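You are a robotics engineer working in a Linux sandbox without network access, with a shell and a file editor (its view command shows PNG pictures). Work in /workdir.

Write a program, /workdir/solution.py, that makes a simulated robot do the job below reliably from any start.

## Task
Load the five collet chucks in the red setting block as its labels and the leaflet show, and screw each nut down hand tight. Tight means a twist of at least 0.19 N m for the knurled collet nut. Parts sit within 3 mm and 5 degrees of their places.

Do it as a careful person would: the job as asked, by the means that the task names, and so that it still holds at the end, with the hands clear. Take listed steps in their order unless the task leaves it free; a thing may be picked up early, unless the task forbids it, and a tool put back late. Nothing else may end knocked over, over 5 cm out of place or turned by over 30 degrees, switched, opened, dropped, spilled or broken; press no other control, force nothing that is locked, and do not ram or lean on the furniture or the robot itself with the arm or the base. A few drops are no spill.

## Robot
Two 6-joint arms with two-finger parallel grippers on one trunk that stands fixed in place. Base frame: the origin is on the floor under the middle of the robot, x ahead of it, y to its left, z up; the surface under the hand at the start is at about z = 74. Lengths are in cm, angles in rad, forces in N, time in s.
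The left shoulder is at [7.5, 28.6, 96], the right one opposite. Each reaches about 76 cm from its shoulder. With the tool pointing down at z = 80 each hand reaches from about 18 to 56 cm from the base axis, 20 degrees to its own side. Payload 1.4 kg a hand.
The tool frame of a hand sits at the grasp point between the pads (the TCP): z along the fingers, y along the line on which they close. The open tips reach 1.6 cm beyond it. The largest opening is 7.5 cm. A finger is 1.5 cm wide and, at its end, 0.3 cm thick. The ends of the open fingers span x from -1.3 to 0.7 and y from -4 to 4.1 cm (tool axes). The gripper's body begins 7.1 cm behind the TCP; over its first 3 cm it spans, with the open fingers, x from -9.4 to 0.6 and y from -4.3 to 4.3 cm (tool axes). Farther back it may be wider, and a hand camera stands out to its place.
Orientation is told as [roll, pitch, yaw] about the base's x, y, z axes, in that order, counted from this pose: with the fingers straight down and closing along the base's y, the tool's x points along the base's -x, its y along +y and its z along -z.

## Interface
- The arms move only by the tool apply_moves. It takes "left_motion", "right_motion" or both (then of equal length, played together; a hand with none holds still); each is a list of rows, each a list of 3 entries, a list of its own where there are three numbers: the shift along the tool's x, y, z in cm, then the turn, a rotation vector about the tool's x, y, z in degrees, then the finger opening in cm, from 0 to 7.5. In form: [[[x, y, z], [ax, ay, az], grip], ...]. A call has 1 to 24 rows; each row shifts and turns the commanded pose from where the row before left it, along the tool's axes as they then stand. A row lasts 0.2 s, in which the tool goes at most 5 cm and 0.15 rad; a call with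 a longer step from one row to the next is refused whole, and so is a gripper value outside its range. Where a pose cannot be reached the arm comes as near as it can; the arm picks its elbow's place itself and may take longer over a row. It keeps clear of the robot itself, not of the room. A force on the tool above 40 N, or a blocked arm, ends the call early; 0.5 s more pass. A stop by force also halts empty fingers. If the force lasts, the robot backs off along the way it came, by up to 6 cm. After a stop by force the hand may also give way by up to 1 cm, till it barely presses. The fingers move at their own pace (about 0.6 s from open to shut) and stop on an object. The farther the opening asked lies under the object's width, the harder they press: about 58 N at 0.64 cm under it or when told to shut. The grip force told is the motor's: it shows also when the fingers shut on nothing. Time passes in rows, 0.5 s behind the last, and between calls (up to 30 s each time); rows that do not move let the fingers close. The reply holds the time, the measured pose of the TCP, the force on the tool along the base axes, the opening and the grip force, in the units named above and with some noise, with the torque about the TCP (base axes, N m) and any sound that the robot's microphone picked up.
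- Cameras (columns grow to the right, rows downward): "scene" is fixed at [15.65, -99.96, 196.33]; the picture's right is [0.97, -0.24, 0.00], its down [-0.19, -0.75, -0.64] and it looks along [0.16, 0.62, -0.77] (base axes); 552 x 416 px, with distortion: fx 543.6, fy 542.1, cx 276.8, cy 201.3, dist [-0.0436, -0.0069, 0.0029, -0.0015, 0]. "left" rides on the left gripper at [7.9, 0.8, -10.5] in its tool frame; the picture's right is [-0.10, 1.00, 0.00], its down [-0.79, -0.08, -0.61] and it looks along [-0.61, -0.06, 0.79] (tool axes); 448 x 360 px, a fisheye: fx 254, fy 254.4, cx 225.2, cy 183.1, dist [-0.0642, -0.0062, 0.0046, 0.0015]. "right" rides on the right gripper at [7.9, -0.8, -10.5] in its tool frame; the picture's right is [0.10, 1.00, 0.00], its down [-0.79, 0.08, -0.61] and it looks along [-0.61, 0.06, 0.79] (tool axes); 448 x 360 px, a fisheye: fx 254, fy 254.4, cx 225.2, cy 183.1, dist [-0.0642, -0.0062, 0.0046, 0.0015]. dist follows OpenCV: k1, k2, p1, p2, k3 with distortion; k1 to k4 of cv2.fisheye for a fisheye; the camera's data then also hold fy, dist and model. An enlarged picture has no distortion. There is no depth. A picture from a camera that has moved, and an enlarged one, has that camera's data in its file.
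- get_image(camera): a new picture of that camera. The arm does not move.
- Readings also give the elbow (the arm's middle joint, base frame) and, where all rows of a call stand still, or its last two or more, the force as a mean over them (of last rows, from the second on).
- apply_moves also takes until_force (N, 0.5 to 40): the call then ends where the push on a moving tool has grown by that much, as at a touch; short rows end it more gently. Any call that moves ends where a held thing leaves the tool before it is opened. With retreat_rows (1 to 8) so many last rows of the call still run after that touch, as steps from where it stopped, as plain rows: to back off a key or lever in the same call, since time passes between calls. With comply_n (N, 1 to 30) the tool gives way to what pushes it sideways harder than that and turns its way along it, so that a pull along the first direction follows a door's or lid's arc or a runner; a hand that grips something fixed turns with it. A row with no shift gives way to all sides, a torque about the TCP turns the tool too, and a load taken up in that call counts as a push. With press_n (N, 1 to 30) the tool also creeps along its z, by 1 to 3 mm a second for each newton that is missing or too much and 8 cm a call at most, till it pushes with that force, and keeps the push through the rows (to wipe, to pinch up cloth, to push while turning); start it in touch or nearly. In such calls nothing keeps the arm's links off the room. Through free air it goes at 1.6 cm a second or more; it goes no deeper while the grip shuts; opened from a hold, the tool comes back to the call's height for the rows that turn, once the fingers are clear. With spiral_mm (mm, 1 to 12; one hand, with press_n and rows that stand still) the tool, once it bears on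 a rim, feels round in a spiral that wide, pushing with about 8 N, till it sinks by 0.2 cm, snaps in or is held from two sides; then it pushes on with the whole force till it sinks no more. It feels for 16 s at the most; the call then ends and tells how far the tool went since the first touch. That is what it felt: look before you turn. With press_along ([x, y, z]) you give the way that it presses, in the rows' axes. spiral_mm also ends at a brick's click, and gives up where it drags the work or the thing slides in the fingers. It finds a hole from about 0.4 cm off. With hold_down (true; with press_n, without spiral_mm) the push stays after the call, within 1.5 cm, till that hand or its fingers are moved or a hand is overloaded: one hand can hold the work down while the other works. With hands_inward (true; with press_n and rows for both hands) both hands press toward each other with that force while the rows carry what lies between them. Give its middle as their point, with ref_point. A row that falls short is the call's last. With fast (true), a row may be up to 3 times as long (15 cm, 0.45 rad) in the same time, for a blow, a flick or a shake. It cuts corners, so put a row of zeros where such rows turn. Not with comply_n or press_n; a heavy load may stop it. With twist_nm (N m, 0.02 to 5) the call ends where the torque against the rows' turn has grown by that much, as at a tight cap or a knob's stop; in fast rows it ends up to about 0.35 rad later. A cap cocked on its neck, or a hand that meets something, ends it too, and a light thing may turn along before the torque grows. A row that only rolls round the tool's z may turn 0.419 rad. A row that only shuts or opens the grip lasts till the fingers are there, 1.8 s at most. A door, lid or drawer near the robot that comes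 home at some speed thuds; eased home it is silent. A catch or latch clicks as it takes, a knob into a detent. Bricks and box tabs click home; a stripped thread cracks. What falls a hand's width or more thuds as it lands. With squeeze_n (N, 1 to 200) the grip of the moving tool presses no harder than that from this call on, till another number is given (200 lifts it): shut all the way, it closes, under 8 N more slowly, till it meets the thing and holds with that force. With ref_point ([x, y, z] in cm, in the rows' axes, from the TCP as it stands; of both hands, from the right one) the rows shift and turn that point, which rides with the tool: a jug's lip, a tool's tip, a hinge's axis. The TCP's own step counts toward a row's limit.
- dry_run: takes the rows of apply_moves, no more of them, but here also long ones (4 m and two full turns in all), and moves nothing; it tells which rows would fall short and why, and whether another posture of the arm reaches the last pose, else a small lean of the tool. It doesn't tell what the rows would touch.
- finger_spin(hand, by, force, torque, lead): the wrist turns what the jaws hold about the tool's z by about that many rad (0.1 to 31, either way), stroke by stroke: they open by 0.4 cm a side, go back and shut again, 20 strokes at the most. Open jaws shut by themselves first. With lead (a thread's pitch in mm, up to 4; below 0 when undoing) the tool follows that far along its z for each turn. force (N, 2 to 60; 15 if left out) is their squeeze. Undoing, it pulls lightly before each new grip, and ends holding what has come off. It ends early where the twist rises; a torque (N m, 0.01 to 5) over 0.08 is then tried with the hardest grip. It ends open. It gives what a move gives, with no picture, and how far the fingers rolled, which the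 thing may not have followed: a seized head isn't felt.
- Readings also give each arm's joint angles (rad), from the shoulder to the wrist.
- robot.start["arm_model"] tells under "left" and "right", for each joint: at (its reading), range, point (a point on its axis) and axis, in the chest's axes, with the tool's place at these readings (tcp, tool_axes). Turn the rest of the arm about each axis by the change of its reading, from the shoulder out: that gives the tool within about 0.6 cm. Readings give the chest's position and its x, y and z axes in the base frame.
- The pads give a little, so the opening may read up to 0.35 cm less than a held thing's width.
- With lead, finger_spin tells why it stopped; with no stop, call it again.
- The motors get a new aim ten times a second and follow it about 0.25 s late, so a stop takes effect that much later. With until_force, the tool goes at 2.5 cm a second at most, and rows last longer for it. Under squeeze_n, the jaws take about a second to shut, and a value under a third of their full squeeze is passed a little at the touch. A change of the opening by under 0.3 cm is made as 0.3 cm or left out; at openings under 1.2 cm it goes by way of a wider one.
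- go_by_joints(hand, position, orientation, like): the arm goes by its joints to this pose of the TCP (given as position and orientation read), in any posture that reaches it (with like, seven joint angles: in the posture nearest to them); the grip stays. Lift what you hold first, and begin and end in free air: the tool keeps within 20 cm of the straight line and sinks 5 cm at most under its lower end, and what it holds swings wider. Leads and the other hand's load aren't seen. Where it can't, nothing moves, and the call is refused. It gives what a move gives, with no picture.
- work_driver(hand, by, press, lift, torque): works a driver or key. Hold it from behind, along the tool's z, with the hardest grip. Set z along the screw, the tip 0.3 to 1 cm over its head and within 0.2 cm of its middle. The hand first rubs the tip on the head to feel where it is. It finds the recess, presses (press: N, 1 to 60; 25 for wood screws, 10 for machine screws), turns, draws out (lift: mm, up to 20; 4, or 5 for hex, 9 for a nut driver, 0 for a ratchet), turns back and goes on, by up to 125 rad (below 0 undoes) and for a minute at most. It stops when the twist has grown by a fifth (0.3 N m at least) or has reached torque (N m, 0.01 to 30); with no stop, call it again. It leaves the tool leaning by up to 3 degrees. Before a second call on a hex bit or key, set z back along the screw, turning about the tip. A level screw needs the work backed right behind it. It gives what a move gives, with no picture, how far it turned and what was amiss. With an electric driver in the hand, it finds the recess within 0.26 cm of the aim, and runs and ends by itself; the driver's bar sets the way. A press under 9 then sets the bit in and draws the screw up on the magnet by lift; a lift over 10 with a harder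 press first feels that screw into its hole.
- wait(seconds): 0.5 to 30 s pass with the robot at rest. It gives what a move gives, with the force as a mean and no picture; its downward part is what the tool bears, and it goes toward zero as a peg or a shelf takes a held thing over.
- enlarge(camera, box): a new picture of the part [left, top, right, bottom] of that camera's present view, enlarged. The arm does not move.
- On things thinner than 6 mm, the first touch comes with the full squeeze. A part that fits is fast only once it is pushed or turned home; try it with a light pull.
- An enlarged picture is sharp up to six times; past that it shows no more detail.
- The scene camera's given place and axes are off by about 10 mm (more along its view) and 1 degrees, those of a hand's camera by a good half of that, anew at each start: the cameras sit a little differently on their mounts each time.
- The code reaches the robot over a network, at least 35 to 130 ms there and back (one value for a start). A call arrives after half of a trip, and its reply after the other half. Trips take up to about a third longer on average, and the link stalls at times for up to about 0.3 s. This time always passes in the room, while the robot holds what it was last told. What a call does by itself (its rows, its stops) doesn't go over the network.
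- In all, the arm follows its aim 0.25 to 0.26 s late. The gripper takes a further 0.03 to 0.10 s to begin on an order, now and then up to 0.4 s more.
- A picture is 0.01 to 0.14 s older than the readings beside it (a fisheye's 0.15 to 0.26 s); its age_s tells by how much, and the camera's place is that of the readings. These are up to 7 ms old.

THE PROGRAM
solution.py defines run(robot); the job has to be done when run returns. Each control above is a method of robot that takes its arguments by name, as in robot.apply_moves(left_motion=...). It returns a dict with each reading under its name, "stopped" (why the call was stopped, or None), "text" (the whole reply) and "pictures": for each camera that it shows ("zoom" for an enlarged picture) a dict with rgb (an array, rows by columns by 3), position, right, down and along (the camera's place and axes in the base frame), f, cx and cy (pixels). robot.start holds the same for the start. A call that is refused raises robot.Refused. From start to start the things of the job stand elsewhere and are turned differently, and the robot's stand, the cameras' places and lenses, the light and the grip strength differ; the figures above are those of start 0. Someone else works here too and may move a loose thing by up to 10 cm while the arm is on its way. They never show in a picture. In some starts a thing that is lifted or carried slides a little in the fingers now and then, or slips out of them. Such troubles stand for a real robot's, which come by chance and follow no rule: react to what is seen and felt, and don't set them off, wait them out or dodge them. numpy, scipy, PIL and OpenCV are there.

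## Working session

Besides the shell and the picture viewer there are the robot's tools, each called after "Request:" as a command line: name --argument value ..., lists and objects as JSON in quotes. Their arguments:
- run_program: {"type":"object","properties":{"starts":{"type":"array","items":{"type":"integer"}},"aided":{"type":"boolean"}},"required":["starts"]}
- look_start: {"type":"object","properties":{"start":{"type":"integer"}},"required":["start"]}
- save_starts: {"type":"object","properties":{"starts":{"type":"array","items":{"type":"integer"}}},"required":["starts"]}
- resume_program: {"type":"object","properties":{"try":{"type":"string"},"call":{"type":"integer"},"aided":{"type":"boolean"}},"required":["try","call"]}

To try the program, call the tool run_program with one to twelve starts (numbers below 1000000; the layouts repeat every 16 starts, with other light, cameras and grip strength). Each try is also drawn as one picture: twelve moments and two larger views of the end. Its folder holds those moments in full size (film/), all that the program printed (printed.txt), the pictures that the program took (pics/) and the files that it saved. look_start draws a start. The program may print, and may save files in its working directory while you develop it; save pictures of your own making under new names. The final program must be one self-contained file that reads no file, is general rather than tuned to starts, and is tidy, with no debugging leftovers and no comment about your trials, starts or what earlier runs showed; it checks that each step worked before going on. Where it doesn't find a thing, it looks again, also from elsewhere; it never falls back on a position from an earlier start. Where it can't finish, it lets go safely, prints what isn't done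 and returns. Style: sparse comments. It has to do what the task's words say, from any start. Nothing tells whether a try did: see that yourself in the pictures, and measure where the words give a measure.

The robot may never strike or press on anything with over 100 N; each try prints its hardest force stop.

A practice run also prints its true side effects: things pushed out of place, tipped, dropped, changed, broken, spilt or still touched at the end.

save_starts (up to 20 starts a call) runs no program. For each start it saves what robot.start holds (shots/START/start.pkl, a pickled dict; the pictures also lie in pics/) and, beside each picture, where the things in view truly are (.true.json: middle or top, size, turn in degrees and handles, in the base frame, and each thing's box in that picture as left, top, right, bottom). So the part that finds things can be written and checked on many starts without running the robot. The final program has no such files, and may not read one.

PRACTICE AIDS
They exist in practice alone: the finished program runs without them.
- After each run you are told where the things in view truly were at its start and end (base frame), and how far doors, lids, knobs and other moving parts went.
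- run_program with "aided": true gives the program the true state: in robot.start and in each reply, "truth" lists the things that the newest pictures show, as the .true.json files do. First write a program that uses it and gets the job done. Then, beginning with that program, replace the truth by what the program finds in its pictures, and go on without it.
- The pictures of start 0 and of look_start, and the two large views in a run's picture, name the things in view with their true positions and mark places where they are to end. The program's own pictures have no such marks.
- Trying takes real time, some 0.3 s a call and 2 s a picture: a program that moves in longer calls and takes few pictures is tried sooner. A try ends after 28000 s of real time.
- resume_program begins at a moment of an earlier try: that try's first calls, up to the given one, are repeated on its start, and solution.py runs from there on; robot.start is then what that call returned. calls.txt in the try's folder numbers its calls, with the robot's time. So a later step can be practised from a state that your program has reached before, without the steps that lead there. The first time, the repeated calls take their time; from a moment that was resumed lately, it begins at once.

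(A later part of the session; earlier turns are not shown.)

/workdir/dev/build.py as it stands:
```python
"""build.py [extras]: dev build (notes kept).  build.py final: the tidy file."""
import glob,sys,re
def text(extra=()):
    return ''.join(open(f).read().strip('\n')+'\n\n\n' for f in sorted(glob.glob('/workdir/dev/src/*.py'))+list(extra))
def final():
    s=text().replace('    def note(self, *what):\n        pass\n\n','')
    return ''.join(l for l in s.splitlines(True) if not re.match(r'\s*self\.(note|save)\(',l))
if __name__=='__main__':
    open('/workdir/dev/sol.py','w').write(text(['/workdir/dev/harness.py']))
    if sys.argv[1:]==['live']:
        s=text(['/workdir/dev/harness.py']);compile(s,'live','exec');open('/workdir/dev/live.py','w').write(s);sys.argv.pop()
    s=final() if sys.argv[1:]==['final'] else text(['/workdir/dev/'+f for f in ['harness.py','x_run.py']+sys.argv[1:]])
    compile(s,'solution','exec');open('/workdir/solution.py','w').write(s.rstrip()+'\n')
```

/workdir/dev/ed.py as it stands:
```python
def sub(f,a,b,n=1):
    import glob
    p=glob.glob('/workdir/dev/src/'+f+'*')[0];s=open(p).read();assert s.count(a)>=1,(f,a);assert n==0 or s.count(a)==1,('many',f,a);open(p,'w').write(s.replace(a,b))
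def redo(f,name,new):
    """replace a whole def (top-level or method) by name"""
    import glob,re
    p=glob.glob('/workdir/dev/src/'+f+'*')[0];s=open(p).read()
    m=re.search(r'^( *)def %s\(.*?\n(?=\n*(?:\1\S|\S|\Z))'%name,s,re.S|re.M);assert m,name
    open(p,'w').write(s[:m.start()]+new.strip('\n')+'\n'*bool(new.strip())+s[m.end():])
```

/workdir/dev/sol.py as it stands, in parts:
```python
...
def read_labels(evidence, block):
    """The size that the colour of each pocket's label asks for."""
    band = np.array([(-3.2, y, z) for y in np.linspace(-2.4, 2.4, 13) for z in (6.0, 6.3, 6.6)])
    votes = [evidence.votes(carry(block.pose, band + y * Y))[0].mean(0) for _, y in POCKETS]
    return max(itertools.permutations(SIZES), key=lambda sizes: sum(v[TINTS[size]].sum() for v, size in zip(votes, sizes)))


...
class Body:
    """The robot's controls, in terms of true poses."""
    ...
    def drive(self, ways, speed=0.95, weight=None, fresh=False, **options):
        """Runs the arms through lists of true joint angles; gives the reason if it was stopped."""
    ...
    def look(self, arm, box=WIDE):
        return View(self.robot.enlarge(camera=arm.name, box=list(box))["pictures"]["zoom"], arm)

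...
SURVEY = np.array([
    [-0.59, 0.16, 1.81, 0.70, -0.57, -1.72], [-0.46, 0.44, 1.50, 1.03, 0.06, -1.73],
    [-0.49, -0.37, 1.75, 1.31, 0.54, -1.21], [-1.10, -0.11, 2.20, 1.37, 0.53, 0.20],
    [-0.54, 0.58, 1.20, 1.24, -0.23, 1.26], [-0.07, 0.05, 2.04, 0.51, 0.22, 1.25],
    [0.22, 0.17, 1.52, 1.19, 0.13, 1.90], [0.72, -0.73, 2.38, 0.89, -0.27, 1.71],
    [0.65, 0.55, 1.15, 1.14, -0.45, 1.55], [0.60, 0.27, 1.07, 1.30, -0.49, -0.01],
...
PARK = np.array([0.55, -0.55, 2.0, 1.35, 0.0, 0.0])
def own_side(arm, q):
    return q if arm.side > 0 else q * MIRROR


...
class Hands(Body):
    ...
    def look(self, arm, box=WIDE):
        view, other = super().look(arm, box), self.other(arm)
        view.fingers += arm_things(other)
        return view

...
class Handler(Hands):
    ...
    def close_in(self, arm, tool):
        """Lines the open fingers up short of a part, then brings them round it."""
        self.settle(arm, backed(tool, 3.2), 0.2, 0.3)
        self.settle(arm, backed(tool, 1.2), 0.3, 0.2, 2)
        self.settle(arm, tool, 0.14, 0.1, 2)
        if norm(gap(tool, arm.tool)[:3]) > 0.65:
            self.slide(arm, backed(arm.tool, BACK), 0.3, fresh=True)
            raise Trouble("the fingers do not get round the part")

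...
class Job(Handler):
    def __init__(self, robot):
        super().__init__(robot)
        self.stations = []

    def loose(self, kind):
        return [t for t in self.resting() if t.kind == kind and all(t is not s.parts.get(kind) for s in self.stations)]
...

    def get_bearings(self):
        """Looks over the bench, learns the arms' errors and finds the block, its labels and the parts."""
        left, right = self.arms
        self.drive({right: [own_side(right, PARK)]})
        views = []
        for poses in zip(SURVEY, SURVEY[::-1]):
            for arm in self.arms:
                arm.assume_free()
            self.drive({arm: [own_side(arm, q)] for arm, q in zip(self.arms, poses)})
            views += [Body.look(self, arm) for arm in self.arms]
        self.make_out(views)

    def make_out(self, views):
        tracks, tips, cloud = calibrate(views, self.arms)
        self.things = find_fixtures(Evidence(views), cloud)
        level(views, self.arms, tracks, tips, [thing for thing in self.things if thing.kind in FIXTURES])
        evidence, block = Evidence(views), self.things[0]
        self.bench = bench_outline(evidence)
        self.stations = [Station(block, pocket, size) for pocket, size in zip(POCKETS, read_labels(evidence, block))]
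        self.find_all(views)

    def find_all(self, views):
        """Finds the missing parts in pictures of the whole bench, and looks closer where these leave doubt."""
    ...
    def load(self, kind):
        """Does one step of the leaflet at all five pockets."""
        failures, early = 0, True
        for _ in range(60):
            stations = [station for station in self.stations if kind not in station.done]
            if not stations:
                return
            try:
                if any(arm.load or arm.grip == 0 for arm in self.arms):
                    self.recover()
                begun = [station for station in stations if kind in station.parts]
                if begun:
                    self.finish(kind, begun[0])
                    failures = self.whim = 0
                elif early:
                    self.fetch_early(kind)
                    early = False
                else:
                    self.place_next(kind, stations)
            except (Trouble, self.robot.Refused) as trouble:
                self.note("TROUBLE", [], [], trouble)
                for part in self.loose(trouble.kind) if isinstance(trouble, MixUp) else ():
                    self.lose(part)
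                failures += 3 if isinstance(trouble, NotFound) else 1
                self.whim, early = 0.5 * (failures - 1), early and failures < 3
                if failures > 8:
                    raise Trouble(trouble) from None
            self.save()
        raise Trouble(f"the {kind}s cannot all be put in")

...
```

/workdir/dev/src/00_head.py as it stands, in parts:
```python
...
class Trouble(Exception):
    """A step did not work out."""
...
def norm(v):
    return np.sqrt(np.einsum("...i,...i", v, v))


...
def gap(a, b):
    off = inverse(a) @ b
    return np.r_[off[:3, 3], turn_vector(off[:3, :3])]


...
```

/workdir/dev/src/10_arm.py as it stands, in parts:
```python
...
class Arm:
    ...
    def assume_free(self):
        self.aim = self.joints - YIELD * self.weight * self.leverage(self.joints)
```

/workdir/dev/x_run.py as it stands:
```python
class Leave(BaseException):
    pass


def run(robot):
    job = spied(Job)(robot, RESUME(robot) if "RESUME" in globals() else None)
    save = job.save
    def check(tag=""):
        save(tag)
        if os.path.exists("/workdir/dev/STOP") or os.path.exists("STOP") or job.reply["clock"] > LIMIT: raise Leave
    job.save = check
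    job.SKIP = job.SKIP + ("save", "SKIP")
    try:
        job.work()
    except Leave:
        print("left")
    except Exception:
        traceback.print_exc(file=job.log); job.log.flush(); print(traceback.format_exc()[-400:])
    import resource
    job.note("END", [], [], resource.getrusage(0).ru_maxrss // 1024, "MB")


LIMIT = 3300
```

```bash
cd /workdir/dev; cat > e4.py <<'E'
from ed import *
sub('70','''        if norm(gap(tool, arm.tool)[:3]) > 0.65:
''','''        off = gap(tool, arm.tool)[:3]
        if off[2] < -0.5 or norm(off) > 1.0:
''')
sub('80','''        self.stations = []

''','''        self.stations, self.mishaps = [], (Trouble, robot.Refused, ValueError, cv2.error)

''')
sub('80','except (Trouble, self.robot.Refused) as trouble','except self.mishaps as trouble',0)
redo('80','get_bearings','''
    def survey(self, poses):
        """Pictures of the whole bench from both hands, taken from high above it."""
        views = []
        for pair in zip(poses, poses[::-1]):
            for arm in self.arms:
                arm.assume_free()
            self.drive({arm: [own_side(arm, q)] for arm, q in zip(self.arms, pair)})
            views += [Body.look(self, arm) for arm in self.arms]
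        return views

    def get_bearings(self):
        """Looks over the bench, and again from other places if the block is not made out."""
        right = self.arms[1]
        self.drive({right: [own_side(right, PARK)]})
        for poses in (SURVEY, SURVEY[::-1] + [0, -0.08, 0, 0.08, 0.1, 0], SURVEY + [0, -0.08, 0, 0.08, -0.1, 0]):
            views = self.survey(poses)
            with contextlib.suppress(*self.mishaps):
                self.make_out(views)
                return self.find_all(views)
        raise Trouble("the setting block cannot be made out")
''')
sub('80','''    def make_out(self, views):
''','''    def make_out(self, views):
        """Learns the arms' errors and finds the fixtures and the block's labels."""
''')
sub('80','''read_labels(evidence, block))]
        self.find_all(views)
''','''read_labels(evidence, block))]
''')
E
python3 e4.py; cat src/30_calib.py
```

```text
# ---------------------------------------------------------------- calibration

FACINGS = (np.array([[0.0, -1, 0], [-1, 0, 0], [0, 0, -1]]).T,
           np.array([[0.0, -1, 0], [-0.42, 0, -0.907], [0.907, 0, -0.42]]).T)
FINGERTIP = np.array([0.62, 0.14, 1.55])
ARM_SPREAD = np.r_[np.radians([0.5, 0.6, 0.6, 2.3, 1.6, 2.5]), [0.55] * 3, np.radians([0.6] * 3),
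                   np.radians([0.02, 0.02, 0.08, 0.35]), [1.0, 0.3, 0.3], np.radians([0.35, 0.5, 0.01])]
VIEW_SPREAD = np.r_[[0.025] * 3, [0.001] * 3]


def brightest(views):
    """A picture in which only what rides with the camera stays dark."""
    return np.sort([v.rgb.max(-1) for v in views], axis=0)[-2:].mean(0).astype(np.float32)


def fingertips(views):
    """Pixels of the two open fingers' ends."""
    bright, view, tips = brightest(views), views[0], []
    for side in (-1, 1):
        likely = view.project(carry(view.tool, [(FINGERTIP + 3.75 * Y) * [1, side, 1]])[0])
        grid = likely + np.stack(np.meshgrid(np.arange(-45, 45, 0.25), np.arange(-30, 50, 0.25)), -1)
        patch = sample(bright, grid)
        labels = ndimage.label(patch < (np.percentile(patch[-20:], 5) + np.median(patch[:40])) / 2)[0]
        finger = labels == np.bincount(labels[-1])[1:].argmax() + 1
        top = np.nonzero(finger)[0].min()
        tips.append([grid[:top + 6][finger[:top + 6]][:, 0].mean(), grid[top, 0, 1]] if top else likely)
    return np.array(tips)


def features(view, mask):
    """Upright SIFT features of the picture as seen square on to the bench, and to the leaflet."""
    sift = cv2.SIFT_create(nfeatures=700, contrastThreshold=0.012, enable_precise_upscale=True)
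    grey = cv2.cvtColor(view.rgb, cv2.COLOR_RGB2GRAY)
    own = np.array([[view.f, 0, view.centre[0]], [0, view.f, view.centre[1]], [0, 0, 1]])
    out = []
    for facing, f in zip(FACINGS, (190, 215)):
        lens = np.array([[f, 0, 300], [0, f, 300], [0, 0, 1.0]])
        back = own @ view.pose[:3, :3].T @ facing @ np.linalg.inv(lens)
        u, v = np.meshgrid(np.arange(600.0), np.arange(600.0))
        ahead = back[2, 0] * u + back[2, 1] * v + back[2, 2] > 0.2
        flags = cv2.INTER_LINEAR | cv2.WARP_INVERSE_MAP
        seen = ((cv2.warpPerspective(mask, back, (600, 600), flags=flags) > 250) & ahead).astype(np.uint8)
        left, top, wide, high = cv2.boundingRect(seen)
        rays, codes = np.zeros((0, 3)), np.zeros((0, 128), np.float32)
        if min(wide, high) > 30:
            part = np.s_[top:top + high, left:left + wide]
            flat = cv2.warpPerspective(grey, back, (600, 600), flags=flags, borderMode=cv2.BORDER_REPLICATE)[part]
            flat = cv2.GaussianBlur(flat, (0, 0), 0.5)
            points = {k.pt: cv2.KeyPoint(*k.pt, k.size, 0, k.response, k.octave)
                      for k in sift.detect(flat, seen[part]) if k.size < 9}
            if points:
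                points, codes = sift.compute(flat, list(points.values()))
                rays = unit(np.array([(k.pt[0] + left, k.pt[1] + top, 1) for k in points]) @ (np.linalg.inv(own) @ back).T)
                codes = np.sqrt(codes / (codes.sum(1, keepdims=True) + 1e-9))
        out.append((rays, codes))
    return out


def pair_up(a, b, view_a, view_b, slack):
    """Indices of features that look alike and whose rays nearly meet ahead of both cameras."""
    if min(len(a[0]), len(b[0])) < 5:
        return []
    ra, rb = a[0] @ view_a.pose[:3, :3].T, b[0] @ view_b.pose[:3, :3].T
    base = unit(view_b.eye - view_a.eye)
    likeness = a[1] @ b[1].T
    likeness[abs(unit(np.cross(ra, base)) @ rb.T) > slack] = 0
    likeness[(ra @ base)[:, None] < (rb @ base)[None] - slack] = 0
    rows, best = np.arange(len(ra)), likeness.argmax(1)
    first, mutual = likeness[rows, best], likeness.argmax(0)[best] == rows
    likeness[rows, best] = 0
    good = mutual & (first > 0.89) & (1 - first < 0.6 * (1 - np.maximum(likeness.max(1), 0.8)))
    return list(zip(rows[good], best[good]))


def find_tracks(views, found, slack):
    """Rows of (track, view) and the rays that go with them."""
    parent = {}

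    def root(node):
        while parent.setdefault(node, node) != node:
            node = parent[node]
        return node

    for (i, j), k in itertools.product(itertools.combinations(range(len(views)), 2), range(len(FACINGS))):
        pairs = pair_up(found[i][k], found[j][k], views[i], views[j], slack)
        for a, b in pairs if len(pairs) > 3 else ():
            parent[root((i, k, a))] = root((j, k, b))
    groups = {}
    for node in list(parent):
        groups.setdefault(root(node), []).append(node)
    groups = [g for g in groups.values() if len({n[0] for n in g}) == len(g)]
    index = np.array([(t, n[0]) for t, g in enumerate(groups) for n in g]).reshape(-1, 2)
    return index[:, 0], index[:, 1], np.array([found[i][k][0][a] for g in groups for i, k, a in g])


def across(rays):
    first = unit(np.cross(rays, Y))
    return np.stack([first, np.cross(rays, first)], -2)


def camera_rates(view):
    """How the camera moves, in its own axes, with each unknown of its arm."""
    arm = view.arm
    points, axes, _ = arm.chain(arm.true_joints(view.joints, view.play))
    rot = view.pose[:3, :3]
    joints = np.vstack([(np.cross(axes, view.eye - points) @ rot).T, (axes @ rot).T])
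    root = np.kron(np.eye(2), rot.T)
    root[:3, 3:] = -rot.T @ skew(view.eye - arm.root[:3, 3])
    return np.hstack([joints, np.eye(6), (joints * arm.torques(view.joints))[:, 1:5], root])


def adjust(views, arms, tracks, tips, scales, heights=()):
    """Bundle adjustment over the arms' joint offsets, sag and camera mounts; gives the points that fit."""
    point, shot, rays = tracks
    n, m, size = len(views), point.max() + 1, len(ARM_SPREAD)
    planes, loose = across(rays), np.zeros((n, 6))
    spread = np.r_[np.tile(ARM_SPREAD, 2), np.tile(VIEW_SPREAD, n)]
    for view in views:
        view.pose = view.arm.camera(view.joints, view.play)
    poses = np.array([v.pose for v in views])[shot]
    world = (poses[:, :3, :3] @ rays[..., None])[..., 0]
    flat = np.eye(3) - world[:, :, None] * world[:, None, :]
    lhs, rhs = np.zeros((m, 3, 3)) + 1e-4 * np.eye(3), np.zeros((m, 3, 1)) + 1e-4 * np.array([[55], [0], [76]])
    np.add.at(lhs, point, flat)
    np.add.at(rhs, point, flat @ poses[:, :3, 3:])
    cloud = np.linalg.solve(lhs, rhs)[..., 0]
    for scale in scales:
        poses = np.array([v.pose for v in views])[shot]
        back = np.swapaxes(poses[:, :3, :3], 1, 2)
        seen = (back @ (cloud[point] - poses[:, :3, 3])[..., None])[..., 0]
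        far, way = norm(seen), unit(seen)
        error = (planes @ way[..., None])[..., 0]
        good = (norm(error) < 5 * scale) & (far > 10) & (far < 130) & ((way * rays).sum(1) > 0.5)
        weight = good / np.sqrt(1 + (norm(error) / scale) ** 2) / scale
        rate = planes @ (np.eye(3) - way[:, :, None] * way[:, None, :]) * (weight / far)[:, None, None]
        by_point = rate @ back
        values = np.concatenate([-rate, rate @ skew(seen), by_point], 2)
        columns = np.hstack([6 * shot[:, None] + np.arange(6), 6 * n + 3 * point[:, None] + np.arange(3)])
        jac = sparse.csr_matrix((values.ravel(), np.repeat(columns, 2, 0).ravel(), np.arange(0, values.size + 1, 9)),
                                shape=(2 * len(point), 6 * n + 3 * m))
        hess, grad = (jac.T @ jac).tocsr(), jac.T @ (error * weight[:, None]).ravel()
        blocks = np.zeros((m, 3, 3)) + 1e-2 * np.eye(3)
        np.add.at(blocks, point, np.swapaxes(by_point, 1, 2) @ by_point)
        for i, z in heights:
            firm = 1 / (0.04 ** 2 + (cloud[i, 2] - z) ** 2 / 4)
            blocks[i, 2, 2] += firm
            grad[6 * n + 3 * i + 2] += firm * (cloud[i, 2] - z)
        soft = sparse.bsr_matrix((np.linalg.inv(blocks), np.arange(m), np.arange(m + 1))).tocsr()
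        mixed = hess[:6 * n, 6 * n:]
        chain = np.hstack([np.zeros((6 * n, 2 * size)), np.eye(6 * n)])
        for i, view in enumerate(views):
            chain[6 * i:6 * i + 6, size * arms.index(view.arm):][:, :size] = camera_rates(view)
        lhs = chain.T @ (hess[:6 * n, :6 * n] - mixed @ soft @ mixed.T).toarray() @ chain + np.diag(spread ** -2)
        state = []
        for arm in arms:
            state += [arm.offsets, gap(arm.given_mount, arm.mount), (arm.sag - SAG)[1:5], gap(arm.given_root @ LEAN, arm.root)]
        rhs = chain.T @ (grad[:6 * n] - mixed @ (soft @ grad[6 * n:])) + np.concatenate(state + [loose.ravel()]) / spread ** 2
        for k, arm in enumerate(arms):
            part = slice(size * k + 6, size * k + 12)
            for side, ray in zip((-1, 1), tips[arm]):
                tip = carry(inverse(arm.mount), [(FINGERTIP + 3.75 * Y) * [1, side, 1]])[0]
                rows = across(ray) @ np.hstack([-np.eye(3), skew(tip)]) / 0.03
                lhs[part, part] += rows.T @ rows
                rhs[part] += rows.T @ (across(ray) @ tip / 0.03)
        step = -np.linalg.solve(lhs, rhs)
        cloud -= (soft @ (grad[6 * n:] + mixed.T @ (chain @ step))).reshape(-1, 3)
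        loose += step[2 * size:].reshape(-1, 6)
        for arm, part in zip(arms, step[:2 * size].reshape(2, -1)):
            arm.offsets, arm.mount = arm.offsets + part[:6], arm.mount @ nudge(part[6:12])
            arm.sag[1:5] += part[12:16]
            arm.root = arm.root @ nudge(part[16:])
        for view, extra in zip(views, loose):
            view.pose = view.arm.camera(view.joints, view.play) @ nudge(extra)
    fits = np.bincount(point, good & (norm(error) < 2 * scales[-1]), m) >= 3
    return cloud[fits]


def calibrate(views, arms):
    """Learns the errors of both arms from overlapping pictures; gives the tracks, the fingertips and a cloud of points."""
    masks, tips = {}, {}
    for arm in arms:
        own = [v for v in views if v.arm is arm]
        bright = brightest(own)
        level = (2 * np.percentile(bright[-100:], 12) + np.median(bright[:200])) / 3
        masks[arm] = cv2.erode(np.uint8(bright > level) * 255, np.ones((11, 11), np.uint8), borderValue=0)
        tips[arm] = own[0].own_rays(fingertips(own))
    found = [features(v, masks[v.arm]) for v in views]
    adjust(views, arms, find_tracks(views, found, 0.16), tips, np.repeat([0.05, 0.025, 0.012, 0.006, 0.003], 3))
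    tracks = find_tracks(views, found, 0.012)
    return tracks, tips, adjust(views, arms, tracks, tips, np.repeat([0.004, 0.002, 0.0012], 3))
```

```bash
cd /workdir/dev; cat > e5.py <<'E'
from ed import *
sub('80','''                return self.find_all(views)
''','''                self.find_all(views)
            if self.stations:
                return
''')
E
python3 e5.py; python3 build.py; timeout 300 python3 mock.py 17 27; ls STOP
```

```text
All five chucks are loaded and tight.
17 sim 1941 calls 1050 pics 199 cpu 26 moves 24 trouble 0 set()
All five chucks are loaded and tight.
27 sim 1900 calls 1004 pics 204 cpu 27 moves 25 trouble 0 set()
ls: cannot access 'STOP': No such file or directory
```

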